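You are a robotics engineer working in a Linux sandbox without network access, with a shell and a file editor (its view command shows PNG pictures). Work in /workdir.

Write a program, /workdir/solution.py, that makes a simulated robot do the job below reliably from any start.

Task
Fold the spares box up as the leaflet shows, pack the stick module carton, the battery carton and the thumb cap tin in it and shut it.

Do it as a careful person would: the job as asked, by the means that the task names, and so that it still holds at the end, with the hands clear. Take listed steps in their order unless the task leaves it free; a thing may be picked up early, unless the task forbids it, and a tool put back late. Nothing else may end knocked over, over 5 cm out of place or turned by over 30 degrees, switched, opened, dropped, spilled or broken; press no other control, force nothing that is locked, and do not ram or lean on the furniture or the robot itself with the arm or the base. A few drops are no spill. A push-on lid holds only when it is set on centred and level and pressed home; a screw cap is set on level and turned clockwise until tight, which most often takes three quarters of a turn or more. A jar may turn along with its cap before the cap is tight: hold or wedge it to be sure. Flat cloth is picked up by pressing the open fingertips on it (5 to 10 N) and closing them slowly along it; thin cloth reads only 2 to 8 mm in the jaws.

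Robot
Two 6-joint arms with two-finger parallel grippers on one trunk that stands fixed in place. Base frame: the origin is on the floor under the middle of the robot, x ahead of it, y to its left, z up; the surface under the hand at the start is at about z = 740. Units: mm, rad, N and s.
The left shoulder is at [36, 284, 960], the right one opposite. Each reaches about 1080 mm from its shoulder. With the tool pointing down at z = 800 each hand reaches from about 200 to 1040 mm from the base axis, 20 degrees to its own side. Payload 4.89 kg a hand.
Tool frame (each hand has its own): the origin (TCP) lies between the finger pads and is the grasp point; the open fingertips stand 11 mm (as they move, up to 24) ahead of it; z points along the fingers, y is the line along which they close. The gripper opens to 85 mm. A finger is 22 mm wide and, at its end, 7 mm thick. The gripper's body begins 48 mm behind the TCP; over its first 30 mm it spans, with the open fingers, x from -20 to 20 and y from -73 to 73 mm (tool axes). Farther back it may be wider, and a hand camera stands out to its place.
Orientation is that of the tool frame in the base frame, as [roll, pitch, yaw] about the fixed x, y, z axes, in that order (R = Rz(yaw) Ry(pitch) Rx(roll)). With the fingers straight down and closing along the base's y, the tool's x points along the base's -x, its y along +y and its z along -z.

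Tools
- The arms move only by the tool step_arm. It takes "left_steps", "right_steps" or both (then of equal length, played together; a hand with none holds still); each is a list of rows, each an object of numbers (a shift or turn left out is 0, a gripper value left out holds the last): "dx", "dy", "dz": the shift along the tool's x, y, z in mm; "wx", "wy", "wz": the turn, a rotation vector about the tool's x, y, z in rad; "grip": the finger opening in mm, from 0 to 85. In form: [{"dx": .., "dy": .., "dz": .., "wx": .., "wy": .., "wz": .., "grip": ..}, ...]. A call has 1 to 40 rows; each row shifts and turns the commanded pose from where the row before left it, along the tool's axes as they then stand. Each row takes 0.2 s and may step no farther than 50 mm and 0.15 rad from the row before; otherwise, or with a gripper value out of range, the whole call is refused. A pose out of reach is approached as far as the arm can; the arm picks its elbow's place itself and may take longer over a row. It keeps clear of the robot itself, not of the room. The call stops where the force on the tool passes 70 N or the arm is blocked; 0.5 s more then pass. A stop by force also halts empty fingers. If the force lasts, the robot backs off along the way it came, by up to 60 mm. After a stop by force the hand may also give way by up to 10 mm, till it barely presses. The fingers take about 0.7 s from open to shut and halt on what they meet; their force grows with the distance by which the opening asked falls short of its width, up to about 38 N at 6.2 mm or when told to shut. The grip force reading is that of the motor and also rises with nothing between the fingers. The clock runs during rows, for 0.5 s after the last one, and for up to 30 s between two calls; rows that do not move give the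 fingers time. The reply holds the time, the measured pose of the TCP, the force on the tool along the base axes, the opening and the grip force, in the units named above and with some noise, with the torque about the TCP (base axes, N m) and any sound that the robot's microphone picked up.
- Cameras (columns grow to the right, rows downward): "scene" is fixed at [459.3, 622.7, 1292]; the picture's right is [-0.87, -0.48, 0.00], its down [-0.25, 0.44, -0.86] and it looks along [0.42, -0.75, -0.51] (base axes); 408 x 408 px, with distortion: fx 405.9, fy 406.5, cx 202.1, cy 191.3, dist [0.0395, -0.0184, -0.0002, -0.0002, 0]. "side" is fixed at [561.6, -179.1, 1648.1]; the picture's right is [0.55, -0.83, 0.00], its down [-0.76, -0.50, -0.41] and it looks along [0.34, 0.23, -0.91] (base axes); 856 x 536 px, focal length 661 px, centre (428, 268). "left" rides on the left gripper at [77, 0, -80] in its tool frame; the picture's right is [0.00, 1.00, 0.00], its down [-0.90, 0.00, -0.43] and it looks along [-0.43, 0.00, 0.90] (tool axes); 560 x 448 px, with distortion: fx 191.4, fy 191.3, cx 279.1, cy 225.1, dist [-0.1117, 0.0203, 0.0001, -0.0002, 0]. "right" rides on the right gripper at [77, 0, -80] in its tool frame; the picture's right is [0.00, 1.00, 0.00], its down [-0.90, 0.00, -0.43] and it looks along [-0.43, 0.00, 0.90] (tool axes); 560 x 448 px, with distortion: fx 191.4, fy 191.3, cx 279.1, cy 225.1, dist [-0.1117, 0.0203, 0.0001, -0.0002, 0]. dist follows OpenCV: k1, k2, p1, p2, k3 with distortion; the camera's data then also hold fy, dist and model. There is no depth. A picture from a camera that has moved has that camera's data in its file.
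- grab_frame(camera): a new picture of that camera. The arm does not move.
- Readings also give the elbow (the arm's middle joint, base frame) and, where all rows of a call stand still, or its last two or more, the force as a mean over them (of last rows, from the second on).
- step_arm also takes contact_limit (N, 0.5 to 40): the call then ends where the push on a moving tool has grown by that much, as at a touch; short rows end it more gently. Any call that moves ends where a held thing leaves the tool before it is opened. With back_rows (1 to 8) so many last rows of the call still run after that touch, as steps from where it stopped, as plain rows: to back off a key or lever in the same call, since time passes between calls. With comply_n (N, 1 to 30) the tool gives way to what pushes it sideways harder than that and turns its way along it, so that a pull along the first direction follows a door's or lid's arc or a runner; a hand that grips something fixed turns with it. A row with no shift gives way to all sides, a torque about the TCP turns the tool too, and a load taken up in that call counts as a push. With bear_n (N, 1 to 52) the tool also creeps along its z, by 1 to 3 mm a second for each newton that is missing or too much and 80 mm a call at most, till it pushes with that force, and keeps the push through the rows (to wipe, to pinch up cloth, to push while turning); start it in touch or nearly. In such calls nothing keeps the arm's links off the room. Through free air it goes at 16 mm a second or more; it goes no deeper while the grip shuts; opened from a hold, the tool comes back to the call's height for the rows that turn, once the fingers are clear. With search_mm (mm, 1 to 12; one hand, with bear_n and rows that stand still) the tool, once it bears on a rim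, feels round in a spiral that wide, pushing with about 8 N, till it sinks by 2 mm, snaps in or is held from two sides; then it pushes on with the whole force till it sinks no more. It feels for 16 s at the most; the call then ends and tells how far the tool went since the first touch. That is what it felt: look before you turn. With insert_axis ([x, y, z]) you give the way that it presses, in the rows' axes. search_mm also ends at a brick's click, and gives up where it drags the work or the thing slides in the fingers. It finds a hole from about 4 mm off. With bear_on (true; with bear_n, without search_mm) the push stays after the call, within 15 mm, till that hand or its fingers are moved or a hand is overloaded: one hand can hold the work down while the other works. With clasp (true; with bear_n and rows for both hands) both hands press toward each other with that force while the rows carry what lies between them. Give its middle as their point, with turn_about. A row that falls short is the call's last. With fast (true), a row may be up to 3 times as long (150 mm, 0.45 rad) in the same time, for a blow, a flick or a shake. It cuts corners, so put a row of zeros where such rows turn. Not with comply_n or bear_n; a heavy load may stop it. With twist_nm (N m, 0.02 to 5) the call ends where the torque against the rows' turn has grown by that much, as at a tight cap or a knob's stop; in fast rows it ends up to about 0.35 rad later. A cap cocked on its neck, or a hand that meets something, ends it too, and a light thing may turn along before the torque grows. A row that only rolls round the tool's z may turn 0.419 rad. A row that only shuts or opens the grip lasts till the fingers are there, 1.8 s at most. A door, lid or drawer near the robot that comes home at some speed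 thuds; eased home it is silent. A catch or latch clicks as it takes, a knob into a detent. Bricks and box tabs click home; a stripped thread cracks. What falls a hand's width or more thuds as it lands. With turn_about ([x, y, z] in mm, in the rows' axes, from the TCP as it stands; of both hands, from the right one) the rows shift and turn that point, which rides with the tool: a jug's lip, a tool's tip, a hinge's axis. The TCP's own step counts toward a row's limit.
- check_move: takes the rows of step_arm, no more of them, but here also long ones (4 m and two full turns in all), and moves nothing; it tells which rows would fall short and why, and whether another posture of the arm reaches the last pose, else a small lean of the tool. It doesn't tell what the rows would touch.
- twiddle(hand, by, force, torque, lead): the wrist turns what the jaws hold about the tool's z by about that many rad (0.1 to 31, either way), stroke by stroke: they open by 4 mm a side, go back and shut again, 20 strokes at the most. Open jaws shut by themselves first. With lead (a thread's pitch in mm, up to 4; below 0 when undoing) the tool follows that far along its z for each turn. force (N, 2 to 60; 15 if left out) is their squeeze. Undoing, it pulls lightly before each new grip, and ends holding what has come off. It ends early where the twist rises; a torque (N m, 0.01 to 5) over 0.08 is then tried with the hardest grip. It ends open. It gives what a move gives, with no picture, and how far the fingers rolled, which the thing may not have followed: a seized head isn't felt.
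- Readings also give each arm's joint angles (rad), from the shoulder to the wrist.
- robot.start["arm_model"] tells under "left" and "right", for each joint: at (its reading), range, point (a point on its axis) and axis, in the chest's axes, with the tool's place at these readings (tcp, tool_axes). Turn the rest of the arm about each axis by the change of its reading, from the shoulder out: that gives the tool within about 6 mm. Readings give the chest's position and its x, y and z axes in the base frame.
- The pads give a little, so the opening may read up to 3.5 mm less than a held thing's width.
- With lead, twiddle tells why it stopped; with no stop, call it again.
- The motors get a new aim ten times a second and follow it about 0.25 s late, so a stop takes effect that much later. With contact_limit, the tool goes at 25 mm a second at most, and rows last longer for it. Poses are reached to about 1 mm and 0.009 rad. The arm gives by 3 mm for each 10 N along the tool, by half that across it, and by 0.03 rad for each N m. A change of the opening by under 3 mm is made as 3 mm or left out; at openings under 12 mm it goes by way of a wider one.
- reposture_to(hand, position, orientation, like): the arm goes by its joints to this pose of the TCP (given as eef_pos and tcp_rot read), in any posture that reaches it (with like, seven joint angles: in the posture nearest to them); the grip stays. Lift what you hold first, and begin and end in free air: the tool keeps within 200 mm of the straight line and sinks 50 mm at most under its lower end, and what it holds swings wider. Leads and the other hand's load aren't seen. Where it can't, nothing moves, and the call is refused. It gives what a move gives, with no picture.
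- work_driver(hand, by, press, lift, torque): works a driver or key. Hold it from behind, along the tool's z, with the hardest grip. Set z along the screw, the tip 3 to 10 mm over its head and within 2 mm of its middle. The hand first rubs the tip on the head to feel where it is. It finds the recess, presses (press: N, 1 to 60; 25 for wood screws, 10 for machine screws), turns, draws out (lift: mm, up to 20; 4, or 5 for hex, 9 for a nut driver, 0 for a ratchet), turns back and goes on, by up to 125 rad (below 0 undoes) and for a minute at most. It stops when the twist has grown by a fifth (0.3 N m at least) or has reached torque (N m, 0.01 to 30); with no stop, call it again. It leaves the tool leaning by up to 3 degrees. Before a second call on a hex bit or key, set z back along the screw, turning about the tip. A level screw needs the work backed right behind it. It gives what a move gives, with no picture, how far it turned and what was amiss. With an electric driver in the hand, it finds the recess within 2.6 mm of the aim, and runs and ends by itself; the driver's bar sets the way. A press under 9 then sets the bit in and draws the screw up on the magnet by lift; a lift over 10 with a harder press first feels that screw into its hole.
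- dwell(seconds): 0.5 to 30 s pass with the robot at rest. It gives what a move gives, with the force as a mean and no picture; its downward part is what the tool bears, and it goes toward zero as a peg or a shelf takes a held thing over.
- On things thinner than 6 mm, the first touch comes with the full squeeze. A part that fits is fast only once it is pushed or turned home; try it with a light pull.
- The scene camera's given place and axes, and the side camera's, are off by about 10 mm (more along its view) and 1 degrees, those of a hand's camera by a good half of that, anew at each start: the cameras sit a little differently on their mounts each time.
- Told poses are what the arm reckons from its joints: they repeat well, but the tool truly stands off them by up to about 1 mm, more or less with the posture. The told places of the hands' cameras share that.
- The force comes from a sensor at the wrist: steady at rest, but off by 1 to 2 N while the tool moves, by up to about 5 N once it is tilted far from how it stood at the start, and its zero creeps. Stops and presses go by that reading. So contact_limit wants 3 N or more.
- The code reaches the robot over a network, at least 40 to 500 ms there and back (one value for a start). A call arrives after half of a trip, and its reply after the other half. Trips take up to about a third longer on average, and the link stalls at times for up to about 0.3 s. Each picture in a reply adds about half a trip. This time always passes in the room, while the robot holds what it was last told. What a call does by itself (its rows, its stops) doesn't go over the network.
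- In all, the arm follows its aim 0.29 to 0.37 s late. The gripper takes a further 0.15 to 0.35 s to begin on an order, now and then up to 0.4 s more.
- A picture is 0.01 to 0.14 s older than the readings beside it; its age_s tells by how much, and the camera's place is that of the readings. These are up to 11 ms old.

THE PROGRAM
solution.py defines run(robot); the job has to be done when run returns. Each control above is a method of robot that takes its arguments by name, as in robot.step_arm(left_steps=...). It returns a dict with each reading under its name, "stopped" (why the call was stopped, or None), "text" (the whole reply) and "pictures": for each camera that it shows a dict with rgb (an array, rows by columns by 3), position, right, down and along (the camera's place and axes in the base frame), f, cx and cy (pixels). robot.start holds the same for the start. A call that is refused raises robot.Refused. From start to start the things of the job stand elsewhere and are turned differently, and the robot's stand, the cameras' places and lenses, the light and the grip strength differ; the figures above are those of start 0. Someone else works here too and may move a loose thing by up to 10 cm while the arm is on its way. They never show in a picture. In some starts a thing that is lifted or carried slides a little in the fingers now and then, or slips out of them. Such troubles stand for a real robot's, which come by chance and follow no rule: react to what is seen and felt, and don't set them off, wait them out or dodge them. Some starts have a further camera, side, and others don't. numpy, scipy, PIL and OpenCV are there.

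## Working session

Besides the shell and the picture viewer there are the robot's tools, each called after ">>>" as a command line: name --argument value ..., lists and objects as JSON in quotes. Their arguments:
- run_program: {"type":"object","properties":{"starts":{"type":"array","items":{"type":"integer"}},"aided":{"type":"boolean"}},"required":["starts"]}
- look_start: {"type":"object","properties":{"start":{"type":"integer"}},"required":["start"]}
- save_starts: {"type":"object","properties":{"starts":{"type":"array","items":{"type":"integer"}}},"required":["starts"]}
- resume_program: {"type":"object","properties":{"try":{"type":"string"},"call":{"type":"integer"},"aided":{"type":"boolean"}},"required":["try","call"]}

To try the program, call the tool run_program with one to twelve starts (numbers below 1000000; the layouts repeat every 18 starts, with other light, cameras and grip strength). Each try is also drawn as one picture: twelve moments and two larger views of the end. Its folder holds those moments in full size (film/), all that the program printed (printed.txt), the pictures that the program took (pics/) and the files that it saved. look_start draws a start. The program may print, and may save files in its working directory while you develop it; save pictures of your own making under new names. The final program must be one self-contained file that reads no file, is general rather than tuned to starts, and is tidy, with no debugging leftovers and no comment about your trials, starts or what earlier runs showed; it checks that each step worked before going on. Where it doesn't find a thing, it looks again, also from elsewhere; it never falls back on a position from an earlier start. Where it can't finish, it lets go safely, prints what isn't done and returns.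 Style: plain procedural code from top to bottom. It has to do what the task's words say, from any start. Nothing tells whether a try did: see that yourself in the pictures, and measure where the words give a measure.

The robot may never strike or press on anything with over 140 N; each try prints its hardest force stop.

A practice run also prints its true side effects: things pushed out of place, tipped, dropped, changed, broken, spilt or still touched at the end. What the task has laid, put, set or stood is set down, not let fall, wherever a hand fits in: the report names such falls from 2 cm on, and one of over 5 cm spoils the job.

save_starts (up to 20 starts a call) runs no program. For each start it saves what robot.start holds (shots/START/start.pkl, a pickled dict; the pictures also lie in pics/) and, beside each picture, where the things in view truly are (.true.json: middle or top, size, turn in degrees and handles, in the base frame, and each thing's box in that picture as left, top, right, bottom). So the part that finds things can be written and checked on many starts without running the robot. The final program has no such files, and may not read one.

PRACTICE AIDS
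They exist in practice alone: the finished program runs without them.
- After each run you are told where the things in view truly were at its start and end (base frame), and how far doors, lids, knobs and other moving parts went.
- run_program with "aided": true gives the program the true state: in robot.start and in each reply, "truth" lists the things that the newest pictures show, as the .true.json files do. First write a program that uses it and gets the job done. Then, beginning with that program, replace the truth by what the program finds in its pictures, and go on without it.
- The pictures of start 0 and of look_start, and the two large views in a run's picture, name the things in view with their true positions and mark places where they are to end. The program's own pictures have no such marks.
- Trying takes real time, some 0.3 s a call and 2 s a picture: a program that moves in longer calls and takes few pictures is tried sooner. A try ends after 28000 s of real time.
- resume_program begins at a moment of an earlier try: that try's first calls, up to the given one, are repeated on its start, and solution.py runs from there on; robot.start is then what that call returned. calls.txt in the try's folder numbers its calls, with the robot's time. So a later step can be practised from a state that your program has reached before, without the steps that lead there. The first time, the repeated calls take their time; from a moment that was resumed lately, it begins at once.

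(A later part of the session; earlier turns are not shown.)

>>> run_program --starts '[1020,1021,1022,1023,1024,1025]'

```text
start 1020: the program ran to its end; ended at 1007 s after 419 calls; force stops 0; side effects: none; picture: runs/072_start1020/film.png
truly, at the start (base frame, mm): spares box middle [761.0, -21.0, 741.0], turned -69.0 degrees; stick module carton middle [781.0, 205.0, 750.0], turned -108.0 degrees; spares box inside top [762.0, -20.0, 743.0], turned -69.0 degrees; battery carton middle [962.0, 204.0, 749.0], turned -66.0 degrees; thumb cap tin middle [889.0, -180.0, 750.0], turned -58.0 degrees; spares box right front ear middle [719.0, -152.0, 741.0], turned to -0.0 degrees (shut 90.0, open 0.0); spares box inner wall middle [637.0, -68.0, 741.0], turned to 0.0 degrees (shut 90.0, open 0.0); spares box wall top middle [659.0, -59.0, 741.0], turned to -0.0 degrees (shut 90.0, open 0.0); spares box left front ear middle [642.0, 50.0, 741.0], turned to -0.0 degrees (shut 90.0, open 0.0); spares box front wall middle [683.0, -51.0, 741.0], turned to -0.0 degrees (shut 90.0, open 0.0); spares box left side middle [722.0, 80.0, 741.0], turned to 0.0 degrees (shut 90.0, open 0.0); spares box right side middle [799.0, -122.0, 741.0], turned to 0.0 degrees (shut 90.0, open 0.0); spares box left back ear middle [799.0, 109.0, 741.0], turned to 0.0 degrees (shut 90.0, open 0.0); blue lead middle [808.0, 414.0, 742.0]; spares box right back ear middle [876.0, -92.0, 741.0], turned to 0.0 degrees (shut 90.0, open 0.0); spares box left lid wing middle [879.0, 129.0, 741.0], turned to 0.0 degrees (shut 90.0, open 0.0)
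truly, at the end (base frame, mm): spares box middle [712.0, 12.0, 741.0], turned 1.0 degrees; stick module carton middle [663.0, 18.0, 753.0], turned -89.0 degrees; spares box inside top [712.0, 14.0, 743.0], turned 1.0 degrees; battery carton middle [708.0, 20.0, 752.0], turned -90.0 degrees; thumb cap tin middle [760.0, 19.0, 753.0], turned 33.0 degrees; spares box wall top middle [713.0, -46.0, 784.0], turned to 92.5 degrees (shut 90.0, open 0.0); spares box front wall middle [713.0, -50.0, 763.0], turned to 89.3 degrees (shut 90.0, open 0.0); spares box inner wall middle [713.0, -42.0, 763.0], turned to 86.6 degrees (shut 90.0, open 0.0); spares box lid flap middle [713.0, -38.0, 767.0], turned to 86.1 degrees (shut 90.0, open 0.0); spares box left front ear middle [653.0, -47.0, 763.0], turned to 89.5 degrees (shut 90.0, open 0.0); spares box right front ear middle [773.0, -45.0, 763.0], turned to 89.5 degrees (shut 90.0, open 0.0); spares box back wall middle [711.0, 75.0, 763.0], turned to 87.1 degrees (shut 90.0, open 0.0); spares box right back ear middle [774.0, 71.0, 763.0], turned to 89.3 degrees (shut 90.0, open 0.0); spares box left back ear middle [649.0, 70.0, 763.0], turned to 89.3 degrees (shut 90.0, open 0.0); spares box lid middle [712.0, 19.0, 784.0], turned to 93.3 degrees (shut 90.0, open 0.0); spares box left lid wing middle [631.0, 16.0, 768.0], turned to 91.8 degrees (shut 90.0, open 0.0)
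truly, parts that move: spares box right front ear turns from 90 (shut) to 0 (open) degrees: -0 at the start, -26.7 to 154.1 on the way, 89.5 at the end; spares box inner wall turns from 90 (shut) to 0 (open) degrees: 0 at the start, 0 to 116.4 on the way, 86.6 at the end; spares box wall top turns from 90 (shut) to 0 (open) degrees: -0 at the start, -0 to 94.6 on the way, 92.5 at the end; spares box left front ear turns from 90 (shut) to 0 (open) degrees: -0 at the start, -27.9 to 153.4 on the way, 89.5 at the end; spares box front wall turns from 90 (shut) to 0 (open) degrees: -0 at the start, -1.8 to 90.8 on the way, 89.3 at the end; spares box left side turns from 90 (shut) to 0 (open) degrees: 0 at the start, -0.1 to 146.6 on the way, 89.4 at the end; spares box right side turns from 90 (shut) to 0 (open) degrees: 0 at the start, 0 to 145.7 on the way, 89.7 at the end; spares box left back ear turns from 90 (shut) to 0 (open) degrees: 0 at the start, -27.9 to 151.8 on the way, 89.3 at the end
The box is folded, packed and shut.

start 1021: the program ran to its end; ended at 968 s after 426 calls; force stops 0; side effects: none; picture: runs/072_start1021/film.png
truly, at the start (base frame, mm): spares box middle [777.0, 62.0, 741.0], turned -118.0 degrees; stick module carton middle [864.0, 220.0, 750.0], turned -101.0 degrees; spares box inside top [778.0, 61.0, 743.0], turned -118.0 degrees; battery carton middle [950.0, 176.0, 749.0], turned -82.0 degrees; thumb cap tin middle [829.0, -181.0, 750.0], turned -114.0 degrees; spares box right side middle [726.0, -33.0, 741.0], turned to 0.0 degrees (shut 90.0, open 0.0); spares box right back ear middle [799.0, -72.0, 741.0], turned to 0.0 degrees (shut 90.0, open 0.0); spares box right front ear middle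 [651.0, 7.0, 741.0], turned to -0.0 degrees (shut 90.0, open 0.0); spares box right lid wing middle [875.0, -101.0, 741.0], turned to 0.0 degrees (shut 90.0, open 0.0); blue lead middle [808.0, 414.0, 742.0]; spares box left front ear middle [752.0, 198.0, 741.0], turned to -0.0 degrees (shut 90.0, open 0.0); spares box back wall middle [850.0, 23.0, 741.0], turned to -0.0 degrees (shut 90.0, open 0.0); spares box inner wall middle [660.0, 125.0, 741.0], turned to 0.0 degrees (shut 90.0, open 0.0); polishing cloth middle [883.0, -466.0, 762.0], its own corners [[820.0, -409.0, 746.0], [797.0, -496.0, 743.0], [939.0, -435.0, 745.0], [926.0, -403.0, 748.0]], 26% lying open; spares box wall top middle [681.0, 113.0, 741.0], turned to -0.0 degrees (shut 90.0, open 0.0); spares box front wall middle [703.0, 101.0, 741.0], turned to -0.0 degrees (shut 90.0, open 0.0)
truly, at the end (base frame, mm): spares box middle [713.0, 13.0, 741.0], turned 0.0 degrees; stick module carton middle [667.0, 20.0, 753.0], turned -89.0 degrees; spares box inside top [713.0, 15.0, 743.0], turned 0.0 degrees; battery carton middle [710.0, 21.0, 752.0], turned -90.0 degrees; thumb cap tin middle [760.0, 22.0, 753.0], turned -25.0 degrees; spares box wall top middle [713.0, -45.0, 784.0], turned to 92.8 degrees (shut 90.0, open 0.0); spares box front wall middle [713.0, -49.0, 763.0], turned to 89.3 degrees (shut 90.0, open 0.0); spares box inner wall middle [713.0, -42.0, 763.0], turned to 86.3 degrees (shut 90.0, open 0.0); spares box lid flap middle [713.0, -37.0, 767.0], turned to 86.2 degrees (shut 90.0, open 0.0); spares box right front ear middle [773.0, -45.0, 763.0], turned to 89.5 degrees (shut 90.0, open 0.0); spares box left front ear middle [654.0, -45.0, 763.0], turned to 89.5 degrees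 (shut 90.0, open 0.0); spares box back wall middle [713.0, 76.0, 763.0], turned to 87.0 degrees (shut 90.0, open 0.0); spares box left back ear middle [651.0, 72.0, 763.0], turned to 89.3 degrees (shut 90.0, open 0.0); spares box right back ear middle [775.0, 72.0, 763.0], turned to 89.3 degrees (shut 90.0, open 0.0); spares box lid middle [713.0, 20.0, 784.0], turned to 93.2 degrees (shut 90.0, open 0.0); spares box right lid wing middle [795.0, 18.0, 768.0], turned to 90.8 degrees (shut 90.0, open 0.0)
truly, parts that move: spares box right side turns from 90 (shut) to 0 (open) degrees: 0 at the start, -0.1 to 145.7 on the way, 89.7 at the end; spares box right back ear turns from 90 (shut) to 0 (open) degrees: 0 at the start, -26.6 to 151.2 on the way, 89.3 at the end; spares box right front ear turns from 90 (shut) to 0 (open) degrees: -0 at the start, -26.6 to 153.4 on the way, 89.5 at the end; spares box right lid wing turns from 90 (shut) to 0 (open) degrees: 0 at the start, 0 to 158.4 on the way, 90.8 at the end; spares box left front ear turns from 90 (shut) to 0 (open) degrees: -0 at the start, -27.9 to 154.4 on the way, 89.5 at the end; spares box back wall turns from 90 (shut) to 0 (open) degrees: -0 at the start, -0.5 to 90.6 on the way, 87 at the end; spares box inner wall turns from 90 (shut) to 0 (open) degrees: 0 at the start, 0 to 114.1 on the way, 86.3 at the end; spares box wall top turns from 90 (shut) to 0 (open) degrees: -0 at the start, -0 to 95.2 on the way, 92.8 at the end
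The box is folded, packed and shut.

start 1022: the program ran to its end; ended at 991 s after 438 calls; force stops 0; side effects: none; picture: runs/072_start1022/film.png
truly, at the start (base frame, mm): spares box middle [744.0, 28.0, 741.0], turned -109.0 degrees; stick module carton middle [880.0, 191.0, 750.0], turned -109.0 degrees; spares box inside top [745.0, 28.0, 743.0], turned -109.0 degrees; battery carton middle [1019.0, 151.0, 749.0], turned -121.0 degrees; thumb cap tin middle [1021.0, -101.0, 750.0], turned -91.0 degrees; spares box right side middle [708.0, -74.0, 741.0], turned to 0.0 degrees (shut 90.0, open 0.0); spares box right back ear middle [786.0, -101.0, 741.0], turned to 0.0 degrees (shut 90.0, open 0.0); spares box right front ear middle [628.0, -46.0, 741.0], turned to -0.0 degrees (shut 90.0, open 0.0); spares box right lid wing middle [867.0, -118.0, 741.0], turned to 0.0 degrees (shut 90.0, open 0.0); spares box back wall middle [822.0, 1.0, 741.0], turned to -0.0 degrees (shut 90.0, open 0.0); spares box front wall middle [665.0, 56.0, 741.0], turned to -0.0 degrees (shut 90.0, open 0.0); blue lead middle [808.0, 414.0, 742.0]; spares box wall top middle [641.0, 64.0, 741.0], turned to -0.0 degrees (shut 90.0, open 0.0); spares box lid middle [896.0, -24.0, 741.0], turned to -0.0 degrees (shut 90.0, open 0.0); spares box inner wall middle [618.0, 72.0, 741.0], turned to -0.0 degrees (shut 90.0, open 0.0); spares box left front ear middle [698.0, 158.0, 741.0], turned to -0.0 degrees (shut 90.0, open 0.0)
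truly, at the end (base frame, mm): spares box middle [712.0, 14.0, 741.0], turned 0.0 degrees; stick module carton middle [662.0, 21.0, 753.0], turned -90.0 degrees; spares box inside top [712.0, 15.0, 743.0], turned 0.0 degrees; battery carton middle [710.0, 22.0, 752.0], turned -90.0 degrees; thumb cap tin middle [758.0, 21.0, 753.0], turned -1.0 degrees; spares box wall top middle [712.0, -45.0, 784.0], turned to 94.0 degrees (shut 90.0, open 0.0); spares box front wall middle [712.0, -48.0, 763.0], turned to 89.3 degrees (shut 90.0, open 0.0); spares box inner wall middle [712.0, -41.0, 763.0], turned to 85.1 degrees (shut 90.0, open 0.0); spares box lid flap middle [712.0, -37.0, 767.0], turned to 86.3 degrees (shut 90.0, open 0.0); spares box left front ear middle [653.0, -45.0, 763.0], turned to 89.5 degrees (shut 90.0, open 0.0); spares box right front ear middle [772.0, -45.0, 763.0], turned to 89.5 degrees (shut 90.0, open 0.0); spares box back wall middle [712.0, 76.0, 763.0], turned to 87.0 degrees (shut 90.0, open 0.0); spares box left back ear middle [650.0, 72.0, 763.0], turned to 89.3 degrees (shut 90.0, open 0.0); spares box right back ear middle [774.0, 72.0, 763.0], turned to 89.3 degrees (shut 90.0, open 0.0); spares box lid middle [712.0, 21.0, 784.0], turned to 93.0 degrees (shut 90.0, open 0.0); spares box left lid wing middle [631.0, 18.0, 769.0], turned to 93.0 degrees (shut 90.0, open 0.0)
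truly, parts that move: spares box right side turns from 90 (shut) to 0 (open) degrees: 0 at the start, -0.1 to 144.9 on the way, 89.6 at the end; spares box right back ear turns from 90 (shut) to 0 (open) degrees: 0 at the start, -24.4 to 150.8 on the way, 89.3 at the end; spares box right front ear turns from 90 (shut) to 0 (open) degrees: -0 at the start, -24.4 to 153.9 on the way, 89.5 at the end; spares box right lid wing turns from 90 (shut) to 0 (open) degrees: 0 at the start, 0 to 159.3 on the way, 91.2 at the end; spares box back wall turns from 90 (shut) to 0 (open) degrees: -0 at the start, -0.3 to 90.6 on the way, 87 at the end; spares box front wall turns from 90 (shut) to 0 (open) degrees: -0 at the start, -1.8 to 91.5 on the way, 89.3 at the end; spares box wall top turns from 90 (shut) to 0 (open) degrees: -0 at the start, -0 to 97.6 on the way, 94 at the end; spares box lid turns from 90 (shut) to 0 (open) degrees: -0 at the start, -0.2 to 93 on the way, 93 at the end
The box is folded, packed and shut.

start 1023: the program ran to its end; ended at 945 s after 433 calls; force stops 0; side effects: none; picture: runs/072_start1023/film.png
truly, at the start (base frame, mm): spares box middle [757.0, 30.0, 741.0], turned -75.0 degrees; stick module carton middle [772.0, 221.0, 750.0], turned -65.0 degrees; spares box inside top [758.0, 30.0, 743.0], turned -75.0 degrees; battery carton middle [1007.0, 192.0, 749.0], turned -71.0 degrees; thumb cap tin middle [916.0, -128.0, 750.0], turned -71.0 degrees; spares box right front ear middle [703.0, -97.0, 741.0], turned to -0.0 degrees (shut 90.0, open 0.0); spares box right side middle [786.0, -74.0, 741.0], turned to 0.0 degrees (shut 90.0, open 0.0); spares box inner wall middle [629.0, -5.0, 741.0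], turned to -0.0 degrees (shut 90.0, open 0.0); spares box wall top middle [653.0, 1.0, 741.0], turned to -0.0 degrees (shut 90.0, open 0.0); spares box front wall middle [676.0, 8.0, 741.0], turned to -0.0 degrees (shut 90.0, open 0.0); spares box left front ear middle [646.0, 111.0, 741.0], turned to -0.0 degrees (shut 90.0, open 0.0); spares box right back ear middle [865.0, -52.0, 741.0], turned to 0.0 degrees (shut 90.0, open 0.0); spares box left side middle [728.0, 134.0, 741.0], turned to 0.0 degrees (shut 90.0, open 0.0); spares box back wall middle [837.0, 52.0, 741.0], turned to -0.0 degrees (shut 90.0, open 0.0); spares box left back ear middle [808.0, 156.0, 741.0], turned to 0.0 degrees (shut 90.0, open 0.0); blue lead middle [808.0, 414.0, 742.0]
truly, at the end (base frame, mm): spares box middle [713.0, 11.0, 741.0], turned 0.0 degrees; stick module carton middle [664.0, 18.0, 753.0], turned -90.0 degrees; spares box inside top [713.0, 13.0, 743.0], turned 0.0 degrees; battery carton middle [707.0, 19.0, 752.0], turned -91.0 degrees; thumb cap tin middle [759.0, 19.0, 753.0], turned 20.0 degrees; spares box wall top middle [712.0, -47.0, 784.0], turned to 93.0 degrees (shut 90.0, open 0.0); spares box front wall middle [712.0, -50.0, 763.0], turned to 89.3 degrees (shut 90.0, open 0.0); spares box inner wall middle [712.0, -43.0, 763.0], turned to 86.0 degrees (shut 90.0, open 0.0); spares box lid flap middle [712.0, -39.0, 767.0], turned to 86.1 degrees (shut 90.0, open 0.0); spares box right front ear middle [772.0, -47.0, 763.0], turned to 89.5 degrees (shut 90.0, open 0.0); spares box left front ear middle [653.0, -47.0, 763.0], turned to 89.5 degrees (shut 90.0, open 0.0); spares box back wall middle [713.0, 74.0, 763.0], turned to 87.1 degrees (shut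 90.0, open 0.0); spares box right back ear middle [775.0, 69.0, 763.0], turned to 89.3 degrees (shut 90.0, open 0.0); spares box left back ear middle [651.0, 70.0, 763.0], turned to 89.3 degrees (shut 90.0, open 0.0); spares box lid middle [713.0, 19.0, 784.0], turned to 93.3 degrees (shut 90.0, open 0.0); spares box right lid wing middle [794.0, 16.0, 768.0], turned to 91.0 degrees (shut 90.0, open 0.0)
truly, parts that move: spares box right front ear turns from 90 (shut) to 0 (open) degrees: -0 at the start, -26.6 to 153.3 on the way, 89.5 at the end; spares box right side turns from 90 (shut) to 0 (open) degrees: 0 at the start, 0 to 145.6 on the way, 89.7 at the end; spares box inner wall turns from 90 (shut) to 0 (open) degrees: -0 at the start, -0 to 113.1 on the way, 86 at the end; spares box wall top turns from 90 (shut) to 0 (open) degrees: -0 at the start, -0 to 95.1 on the way, 93 at the end; spares box front wall turns from 90 (shut) to 0 (open) degrees: -0 at the start, -1.8 to 90.7 on the way, 89.3 at the end; spares box left front ear turns from 90 (shut) to 0 (open) degrees: -0 at the start, -27.9 to 153.1 on the way, 89.5 at the end; spares box right back ear turns from 90 (shut) to 0 (open) degrees: 0 at the start, -26.5 to 151.1 on the way, 89.3 at the end; spares box left side turns from 90 (shut) to 0 (open) degrees: 0 at the start, 0 to 146.5 on the way, 89.5 at the end
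The box is folded, packed and shut.

start 1024: the program ran to its end; ended at 932 s after 439 calls; force stops 0; side effects: none; picture: runs/072_start1024/film.png
truly, at the start (base frame, mm): spares box middle [734.0, 189.0, 741.0], turned -108.0 degrees; stick module carton middle [883.0, 330.0, 750.0], turned -106.0 degrees; spares box inside top [736.0, 189.0, 743.0], turned -108.0 degrees; battery carton middle [1022.0, 226.0, 749.0], turned -92.0 degrees; thumb cap tin middle [951.0, -4.0, 750.0], turned -83.0 degrees; spares box right front ear middle [620.0, 113.0, 741.0], turned to -0.0 degrees (shut 90.0, open 0.0); spares box left front ear middle [686.0, 318.0, 741.0], turned to -0.0 degrees (shut 90.0, open 0.0); spares box right side middle [701.0, 86.0, 741.0], turned to 0.0 degrees (shut 90.0, open 0.0); spares box inner wall middle [608.0, 230.0, 741.0], turned to -0.0 degrees (shut 90.0, open 0.0); spares box wall top middle [631.0, 222.0, 741.0], turned to -0.0 degrees (shut 90.0, open 0.0); spares box right back ear middle [779.0, 61.0, 741.0], turned to 0.0 degrees (shut 90.0, open 0.0); spares box front wall middle [655.0, 215.0, 741.0], turned to -0.0 degrees (shut 90.0, open 0.0); spares box left side middle [767.0, 292.0, 741.0], turned to 0.0 degrees (shut 90.0, open 0.0); blue lead middle [808.0, 514.0, 742.0]; spares box right lid wing middle [860.0, 46.0, 741.0], turned to 0.0 degrees (shut 90.0, open 0.0); spares box back wall middle [813.0, 163.0, 741.0], turned to -0.0 degrees (shut 90.0, open 0.0)
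truly, at the end (base frame, mm): spares box middle [710.0, 112.0, 741.0], turned 0.0 degrees; stick module carton middle [661.0, 119.0, 753.0], turned -90.0 degrees; spares box inside top [710.0, 113.0, 743.0], turned 0.0 degrees; battery carton middle [707.0, 120.0, 752.0], turned -90.0 degrees; thumb cap tin middle [757.0, 118.0, 753.0], turned 6.0 degrees; spares box wall top middle [710.0, 53.0, 784.0], turned to 92.6 degrees (shut 90.0, open 0.0); spares box front wall middle [710.0, 50.0, 763.0], turned to 89.3 degrees (shut 90.0, open 0.0); spares box inner wall middle [710.0, 57.0, 763.0], turned to 86.5 degrees (shut 90.0, open 0.0); spares box lid flap middle [710.0, 61.0, 767.0], turned to 86.1 degrees (shut 90.0, open 0.0); spares box left front ear middle [650.0, 53.0, 763.0], turned to 89.5 degrees (shut 90.0, open 0.0); spares box right front ear middle [769.0, 53.0, 763.0], turned to 89.5 degrees (shut 90.0, open 0.0); spares box back wall middle [710.0, 174.0, 763.0], turned to 87.0 degrees (shut 90.0, open 0.0); spares box left back ear middle [648.0, 170.0, 763.0], turned to 89.3 degrees (shut 90.0, open 0.0); spares box right back ear middle [772.0, 170.0, 763.0], turned to 89.3 degrees (shut 90.0, open 0.0); spares box lid middle [710.0, 119.0, 784.0], turned to 93.3 degrees (shut 90.0, open 0.0); spares box left lid wing middle [628.0, 116.0, 768.0], turned to 90.3 degrees (shut 90.0, open 0.0)
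truly, parts that move: spares box right front ear turns from 90 (shut) to 0 (open) degrees: -0 at the start, -25.3 to 156.8 on the way, 89.5 at the end; spares box left front ear turns from 90 (shut) to 0 (open) degrees: -0 at the start, -27.4 to 153.7 on the way, 89.5 at the end; spares box right side turns from 90 (shut) to 0 (open) degrees: 0 at the start, -0.1 to 145.2 on the way, 89.8 at the end; spares box inner wall turns from 90 (shut) to 0 (open) degrees: -0 at the start, -0 to 116.7 on the way, 86.5 at the end; spares box wall top turns from 90 (shut) to 0 (open) degrees: -0 at the start, -0 to 95 on the way, 92.6 at the end; spares box right back ear turns from 90 (shut) to 0 (open) degrees: 0 at the start, -25.2 to 153.4 on the way, 89.3 at the end; spares box front wall turns from 90 (shut) to 0 (open) degrees: -0 at the start, -1.8 to 90.7 on the way, 89.3 at the end; spares box left side turns from 90 (shut) to 0 (open) degrees: 0 at the start, 0 to 145.9 on the way, 89.5 at the end
The box is folded, packed and shut.

start 1025: the program ran to its end; ended at 1009 s after 450 calls; force stops 0; side effects: none; picture: runs/072_start1025/film.png
truly, at the start (base frame, mm): spares box middle [747.0, 30.0, 741.0], turned -79.0 degrees; stick module carton middle [919.0, 222.0, 750.0], turned -109.0 degrees; spares box inside top [749.0, 30.0, 743.0], turned -79.0 degrees; battery carton middle [1002.0, 224.0, 749.0], turned -93.0 degrees; thumb cap tin middle [815.0, -136.0, 750.0], turned -74.0 degrees; blue lead middle [808.0, 414.0, 742.0]; spares box left side middle [725.0, 136.0, 741.0], turned to 0.0 degrees (shut 90.0, open 0.0); spares box left front ear middle [642.0, 118.0, 741.0], turned to -0.0 degrees (shut 90.0, open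 0.0); spares box left back ear middle [806.0, 152.0, 741.0], turned to 0.0 degrees (shut 90.0, open 0.0); blue video plug middle [917.0, 369.0, 746.0], turned -90.0 degrees; spares box left lid wing middle [888.0, 158.0, 741.0], turned to 0.0 degrees (shut 90.0, open 0.0); spares box right front ear middle [685.0, -93.0, 741.0], turned to -0.0 degrees (shut 90.0, open 0.0); blue video plug middle [917.0, 461.0, 746.0], turned -90.0 degrees; spares box front wall middle [665.0, 13.0, 741.0], turned to -0.0 degrees (shut 90.0, open 0.0); spares box wall top middle [641.0, 8.0, 741.0], turned to -0.0 degrees (shut 90.0, open 0.0); spares box back wall middle [828.0, 46.0, 741.0], turned to -0.0 degrees (shut 90.0, open 0.0)
truly, at the end (base frame, mm): spares box middle [712.0, 14.0, 741.0], turned 0.0 degrees; stick module carton middle [663.0, 22.0, 753.0], turned -90.0 degrees; spares box inside top [712.0, 16.0, 743.0], turned 0.0 degrees; battery carton middle [708.0, 22.0, 752.0], turned -89.0 degrees; thumb cap tin middle [758.0, 20.0, 753.0], turned 14.0 degrees; spares box wall top middle [713.0, -45.0, 784.0], turned to 93.6 degrees (shut 90.0, open 0.0); spares box front wall middle [713.0, -48.0, 763.0], turned to 89.3 degrees (shut 90.0, open 0.0); spares box inner wall middle [713.0, -41.0, 763.0], turned to 85.4 degrees (shut 90.0, open 0.0); spares box lid flap middle [713.0, -36.0, 767.0], turned to 86.2 degrees (shut 90.0, open 0.0); spares box left front ear middle [653.0, -45.0, 763.0], turned to 89.5 degrees (shut 90.0, open 0.0); spares box right front ear middle [772.0, -44.0, 763.0], turned to 89.5 degrees (shut 90.0, open 0.0); spares box back wall middle [712.0, 77.0, 763.0], turned to 87.0 degrees (shut 90.0, open 0.0); spares box left back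 ear middle [650.0, 72.0, 763.0], turned to 89.3 degrees (shut 90.0, open 0.0); spares box right back ear middle [774.0, 73.0, 763.0], turned to 89.3 degrees (shut 90.0, open 0.0); spares box lid middle [712.0, 21.0, 784.0], turned to 93.1 degrees (shut 90.0, open 0.0); spares box left lid wing middle [631.0, 18.0, 769.0], turned to 93.2 degrees (shut 90.0, open 0.0)
truly, parts that move: spares box left side turns from 90 (shut) to 0 (open) degrees: 0 at the start, 0 to 146 on the way, 89.7 at the end; spares box left front ear turns from 90 (shut) to 0 (open) degrees: -0 at the start, -27.6 to 153.3 on the way, 89.5 at the end; spares box left back ear turns from 90 (shut) to 0 (open) degrees: 0 at the start, -27.6 to 153.6 on the way, 89.3 at the end; spares box left lid wing turns from 90 (shut) to 0 (open) degrees: 0 at the start, 0 to 162.2 on the way, 93.2 at the end; spares box right front ear turns from 90 (shut) to 0 (open) degrees: -0 at the start, -27.9 to 154 on the way, 89.5 at the end; spares box front wall turns from 90 (shut) to 0 (open) degrees: -0 at the start, -1.8 to 91.4 on the way, 89.3 at the end; spares box wall top turns from 90 (shut) to 0 (open) degrees: -0 at the start, -0 to 98 on the way, 93.6 at the end; spares box back wall turns from 90 (shut) to 0 (open) degrees: -0 at the start, -0.3 to 90.6 on the way, 87 at the end
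The box is folded, packed and shut.
```

```bash
cd /workdir && for d in runs/072_*; do echo $d; cat $d/printed.txt; done
```

```text
runs/072_start1020
The box is folded, packed and shut.
runs/072_start1021
The box is folded, packed and shut.
runs/072_start1022
The box is folded, packed and shut.
runs/072_start1023
The box is folded, packed and shut.
runs/072_start1024
The box is folded, packed and shut.
runs/072_start1025
The box is folded, packed and shut.
```

View /workdir/runs/072_start1025/film.png

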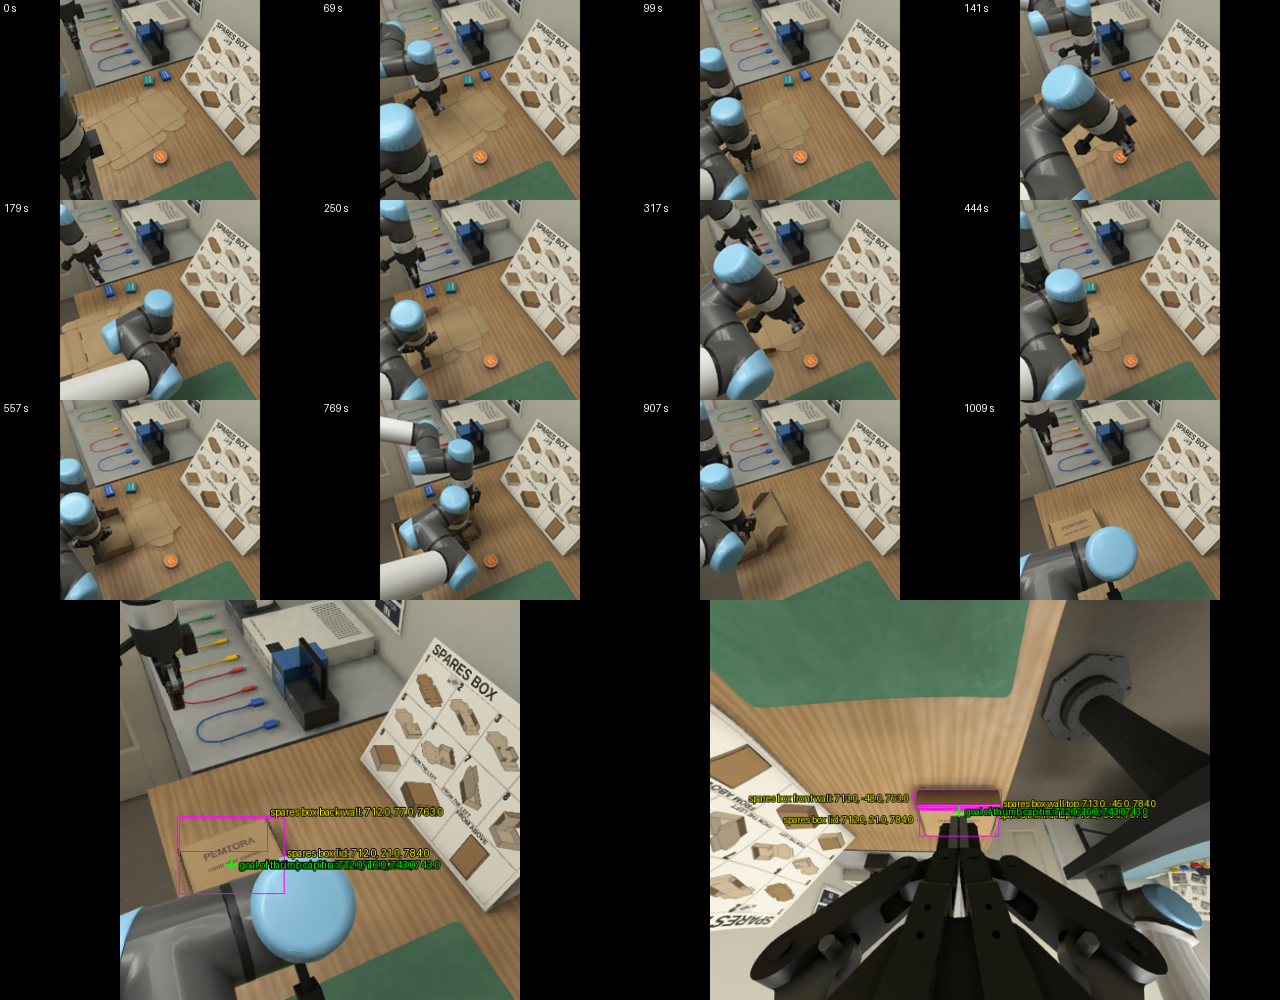

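```bash
cd /workdir && cat src/a_head.py src/b_move.py src/f_run.py
```

```text
"""Folds the spares box, packs the two cartons and the tin in it and shuts it.

Box frame: the origin lies on the table under the middle of the box's floor, u points
to the lid, v to the left of u and z up. A side or a hand is +1 (left) or -1 (right).
Lengths are in mm, angles in degrees and forces in N.
"""
import itertools
import re
from types import SimpleNamespace

import cv2
import numpy as np
from scipy import ndimage
from scipy.optimize import least_squares
from scipy.spatial.transform import Rotation

HAND = {1: "left", -1: "right"}
BOTH = (1, -1)
DOWN = np.diag([-1.0, 1.0, -1.0])
TABLE_ABOUT = 740.0
DEPTH, BREADTH = 500, 750  # of the part of the table that is searched, from its front left corner
SHOULDER = np.array([36.0, 284.0])
LENS = np.array([77.0, 0.0, -80.0])

# The die-cut: hinges and edges as distances from the middle of the floor.
CARD = 2.5
SIDE_HINGE, SIDE_WIDTH = 86.4, 43.5
EAR_HINGE = 58.2
FRONT_HINGE, FRONT_HEIGHT, TOP_WIDTH, INNER_HEIGHT = -61.7, 42.9, 6.9, 41.5
BACK_HINGE, BACK_HEIGHT, LID_LENGTH = 61.8, 43.2, 112.3
WING_HINGE, WING_WIDTH = 81.7, 34.3
TUCK_HINGE, TUCK_LENGTH = 217.3, 34.7
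RIM = 45.4
FRONT = ("front", 0), ("top", 0), ("inner", 0)
LOCKED = dict(zip(FRONT, (89.5, 92, 87)))
UNLOCKED = [dict(zip(FRONT, (wall, *roll))) for wall in range(0, 80, 4)
            for roll in ((0, 0), (10, 15), (22, 60), (42, 60), (56, 35))]
SHUT = {("back", 0): 87, ("lid", 0): 93, ("flap", 0): 86}

# The things to pack: length, width and height, the place (u, v) of each in the box, and
# the range of a carton's hue, as an angle in the plane of log(B/R) and log(G/R).
ITEMS = {
    "stick module carton": SimpleNamespace(size=(50, 42, 20), round=False, slot=(7, 50), hue=(35, 56)),
    "battery carton": SimpleNamespace(size=(56, 36, 18), round=False, slot=(7, 3), hue=(12, 35)),
    "thumb cap tin": SimpleNamespace(size=(48, 48, 20), round=True, slot=(7, -47), hue=None),
}

# What is known at present: readings, aims of the hands, table, box pose and fold angles.
S = SimpleNamespace()


def sin(deg):
    return np.sin(np.radians(deg))


def cos(deg):
    return np.cos(np.radians(deg))


def ray(deg):
    return np.array([cos(deg), sin(deg)])


def rot(axis, deg):
    return Rotation.from_euler(axis, deg, degrees=True).as_matrix()


def wrap(deg, period=360):
    return (deg + period / 2) % period - period / 2


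def box_axes():
    return rot("z", S.box[2])


def to_base(points):
    return np.r_[S.box[:2], S.table] + np.asarray(points, float) @ box_axes().T


def to_box(points):
    return (np.asarray(points, float) - np.r_[S.box[:2], S.table]) @ box_axes()


# ---------------------------------------------------------------- moving

def call(name, **args):
    reply = getattr(S.robot, name)(**args)
    if "left_eef_pos" in reply:
        S.now = reply
    return reply


def measured(s):
    angles = S.now[HAND[s] + "_tcp_rot"]
    return np.array(S.now[HAND[s] + "_eef_pos"], float), Rotation.from_euler("xyz", angles).as_matrix()


def opening(s):
    return S.now[HAND[s] + "_width"]


def force(s):
    """The force on the tool, in the box's axes."""
    return np.array(S.now[HAND[s] + "_ft_force"]) @ box_axes()


def reach(width):
    """How far the fingertips stand ahead of the TCP at this opening."""
    return np.sqrt(57.15 ** 2 - (width / 2 - 5.7) ** 2) - 33.5


def fingertip(width=0, x=0, pad=0, up=0):
    """A tool point at the fingertips: x across them, on the +y or -y pad, so far up it."""
    return np.array([x, pad * width / 2, reach(width) - up])


def aim(place, axes, grip=None, point=fingertip()):
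    """The waypoint that brings a tool point to a place; place and axes are the box's."""
    axes = box_axes() @ axes
    return to_base(place) - axes @ point, axes, grip


def where(s, point=fingertip()):
    position, axes = measured(s)
    return to_box(position + axes @ point)


def sideways(s):
    """Fingers down, closing along u, with the camera on the hand's own side."""
    return rot("z", -90 * s) @ DOWN


def backwards(lean):
    """Fingers down, closing along v, with the camera and the wrist toward +u."""
    return rot("y", lean) @ rot("z", 180) @ DOWN


def leaning(toward, deg):
    """The turn that moves the wrist of an upright tool toward a level direction."""
    return Rotation.from_rotvec(np.radians(deg) * np.array([-toward[1], toward[0], 0.0])).as_matrix()


def plan_rows(paths, speed, turn):
    """Rows for the hands' waypoints, played together, and the waypoint that each row heads for."""
    at = {s: S.aim[s] for s in paths}
    rows, heading = {s: [] for s in paths}, []
    for i in range(max(len(path) for path in paths.values())):
        goal = {s: path[min(i, len(path) - 1)] for s, path in paths.items()}
        spin = {s: Rotation.from_matrix(at[s][1].T @ goal[s][1]).as_rotvec() for s in paths}
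        seconds = max(max(np.linalg.norm(goal[s][0] - at[s][0]) / speed, np.linalg.norm(spin[s]) / turn)
                      for s in paths)
        count = max(1, int(np.ceil(seconds / 0.2)))
        heading += [i] * count
        for s in paths:
            position, axes = at[s]
            for _ in range(count):
                step = np.r_[(goal[s][0] - position) @ axes, spin[s]] / count
                row = dict(zip(("dx", "dy", "dz", "wx", "wy", "wz"), step.tolist()))
                if goal[s][2] is not None:
                    row["grip"] = float(goal[s][2])
                rows[s].append(row)
                axes = axes @ Rotation.from_rotvec(spin[s] / count).as_matrix()
            at[s] = goal[s][:2]
    return rows, heading


def move(paths, speed=150, turn=0.6, settle=False, **options):
    """Takes the hands through their waypoints and tells how that ended.

    It returns "done", "touched" (with contact_limit) or "lost" (a carried thing is gone).
    With settle, the next move starts from where the hands are found to be.
    """
    rows, heading = plan_rows(paths, speed, turn)
    for first in range(0, len(heading), 40):
        steps = {HAND[s] + "_steps": rows[s][first:first + 40] for s in paths}
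        reply = call("step_arm", **steps, **options)
        if not reply["stopped"]:
            continue
        S.aim = {s: measured(s) for s in BOTH}
        if "as much as was asked" in reply["stopped"]:
            return "touched"
        if "left the tool" not in reply["stopped"]:
            raise RuntimeError("a hand was stopped: " + reply["stopped"])
        if S.carried:
            return "lost"
        row = re.search(r"stopped in row (\d+)", reply["text"])
        done = heading[min(first + int(row.group(1)) - 1, len(heading) - 1)] if row else -1
        return move({s: path[min(done, len(path) - 1):] for s, path in paths.items()},
                    speed, turn, settle, **options)
    for s, path in paths.items():
        S.aim[s] = measured(s) if settle else path[-1][:2]
    return "done"


def go(s, path, **options):
    return move({s: path}, **options)


def reaches(s, waypoint):
    rows, _ = plan_rows({s: [waypoint]}, 500, 2)
    return "fall short" not in call("check_move", **{HAND[s] + "_steps": rows[s]})["text"]


def shifted(s, step, grip=None):
    position, axes = S.aim[s]
    return position + box_axes() @ np.array(step, float), axes, grip


def wait(s, rows=3, grip=None, **options):
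    return go(s, [shifted(s, (0, 0, 0), grip)] * rows, **options)


def raised(s, height, grip=None):
    """The waypoint straight above the hand, with the TCP at least this far over the table."""
    return shifted(s, (0, 0, max(0, S.table + height - S.aim[s][0][2])), grip)


def bear_down(s, newtons):
    """Presses down from just above a surface and keeps the push until the hand moves on."""
    way = np.array([-0.2, 0, -0.98]) @ S.aim[s][1]
    wait(s, 6, bear_n=newtons, bear_on=True, insert_axis=way.tolist(), settle=True)


def lift_off(s, by=35):
    go(s, [shifted(s, (0, 0, by))] * 3, settle=True)


def step_aside(s, height=95, distance=160):
    """Lifts the hand over the box's walls and takes it out to its own side."""
    above, axes, _ = raised(s, height)
    beside = above.copy()
    beside[1] = S.box[1] + s * max(s * (above[1] - S.box[1]), distance)
    go(s, [(above, axes, None), (beside, axes, None)])


def push(s, way, newtons, zero, first, most):
    """Pushes along a way in short steps until the force at rest is reached; returns that force."""
    way, step, gone = np.array(way, float), first, 0
    while True:
        go(s, [shifted(s, way * step)] * 2, speed=20)
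        gone += step
        felt = (zero - force(s)) @ way
        if felt > 0.8 * newtons or gone >= most:
            return felt
        step = float(np.clip((newtons - felt) / 2.4, 0.5, 4))


# ---------------------------------------------------------------- the job

def survey(x, y):
    """The views of both hands from high over a place on the table."""
    move({s: [raised(s, 230)] + [(np.array([x, y + 140 * s, S.table + 230]), DOWN, 0)] * 3 for s in BOTH})
    return [with_cues(take_view(s)) for s in BOTH]


def circle_blank():
    """Three views of the blank from each hand, with the hand turned another way in each."""
    aside = {s: [(np.array([620, S.box[1] + 270 * s, S.table + 190]), DOWN, 0)] for s in BOTH}
    move(aside)
    views = []
    for s in BOTH:
        for yaw in (0, -75, 75):
            axes, shoulder = rot("z", yaw) @ DOWN, SHOULDER * (1, s)
            arm = (to_base((25, 0, 0)) - axes @ (50, 0, 0))[:2] - shoulder
            go(s, [(np.r_[shoulder + arm * min(1, 800 / np.linalg.norm(arm)), S.table + 175], axes, 0)] * 3)
            views.append(with_cues(take_view(s)))
        go(s, aside[s])
    return views


def feel_table():
    """Finds the table's height by a touch on the blank."""
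    s = 1 if S.box[1] > 0 else -1
    go(s, [aim((0, 60 * s, 120), DOWN, 0)] + [aim((0, 60 * s, 30), DOWN, 0)] * 3)
    zero = force(s)
    if go(s, [shifted(s, (0, 0, -60))], speed=12, contact_limit=5) != "touched":
        raise RuntimeError("the table could not be felt")
    push(s, (0, 0, -1), 6, zero, 0.5, 6)
    S.table += where(s)[2] - CARD - 0.5
    step_aside(s, 120)


def find_blank():
    """Finds the flat blank, the table's height and edges, and how the cameras sit on the hands."""
    for x, y in STATIONS:
        S.mount = {s: np.zeros(6) for s in BOTH}
        overview = survey(x, y)
        poses = [(find_pose(view, np.array([x + 50.0, y, 0]), S.fold, 210, 49), view) for view in overview]
        S.box = max(poses, key=lambda pair: clarity(pair[1], pair[0], S.fold))[0]
        views = circle_blank()
        if calibrate(views, S.box):
            feel_table()
            calibrate(views, S.box)
            S.front, S.left = table_edges(overview)
            S.work = np.array([S.front + 37, np.clip(S.left - 270, -20, 120), 0.0])
            return
    raise RuntimeError("the blank could not be found")


def find_box(unsure):
    """Looks for the box afresh, and for how the panels stand that were being folded."""
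    for x, y in STATIONS:
        if any([see_box(view, unsure) for view in survey(x, y)]):
            return
    raise RuntimeError("the box could not be found")


def let_go():
    """Sets down what is carried and takes the hands up and out; the one that holds the box down goes last."""
    S.aim = {s: measured(s) for s in BOTH}
    for s in sorted(BOTH, key=lambda hand: force(hand)[2]):
        if S.carried == s:
            S.carried = None
            go(s, [shifted(s, (0, 0, S.table + 15 - S.aim[s][0][2]))], contact_limit=4)
        if opening(s) > 0.8 and S.aim[s][0][2] < S.table + 170:
            wait(s, 4, min(opening(s) + 14, 85))
        position, axes = S.aim[s]
        go(s, [(position - 50 * axes[:, 2], axes, None)], speed=60)
        step_aside(s, 210, 230)


STATIONS = (720, 30), (660, 160), (660, -100)
STEPS = {
    "find the blank": (find_blank, None),
    "fold up the sides": (fold_sides, pair_swings("side", "front ear", "back ear")),
    "fold in the ears": (fold_ears, pair_swings("side", "front ear", "back ear")),
    "lock the front wall": (lock_front, pair_swings("side") + [[LOCKED] + UNLOCKED]),
    "fold the lid's wings": (fold_wings, pair_swings("wing")),
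    "raise the back wall": (raise_back, LID_SWINGS),
    "pack the cartons and the tin": (pack_items, []),
    "shut the lid": (turn_and_shut, LID_SWINGS),
}


def carry_out(name):
    """Does a step; after trouble it lets go, looks afresh and tries again. Tells whether the step is done."""
    step, unsure = STEPS[name]
    for attempt in range(4):
        try:
            if attempt:
                let_go()
            if attempt and unsure is not None:
                find_box(unsure)
            step()
            return True
        except (RuntimeError, ValueError, S.robot.Refused) as trouble:
            print(f"Trouble with the step '{name}': {trouble}")
    return False


def run(robot):
    """Does the steps in their order, takes the hands clear and tells what is left undone."""
    S.robot, S.now = robot, robot.start
    S.aim = {s: measured(s) for s in BOTH}
    S.table, S.box, S.fold = TABLE_ABOUT, np.zeros(3), dict.fromkeys(MODEL.keys[1:], 0.0)
    S.item, S.carried = {}, None
    left_to_do = list(STEPS)
    while left_to_do and carry_out(left_to_do[0]):
        left_to_do.pop(0)
    try:
        let_go()
    except (RuntimeError, robot.Refused) as trouble:
        print(f"The hands could not be taken clear: {trouble}")
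    print("Not done: " + ", ".join(left_to_do) if left_to_do else "The box is folded, packed and shut.")
```

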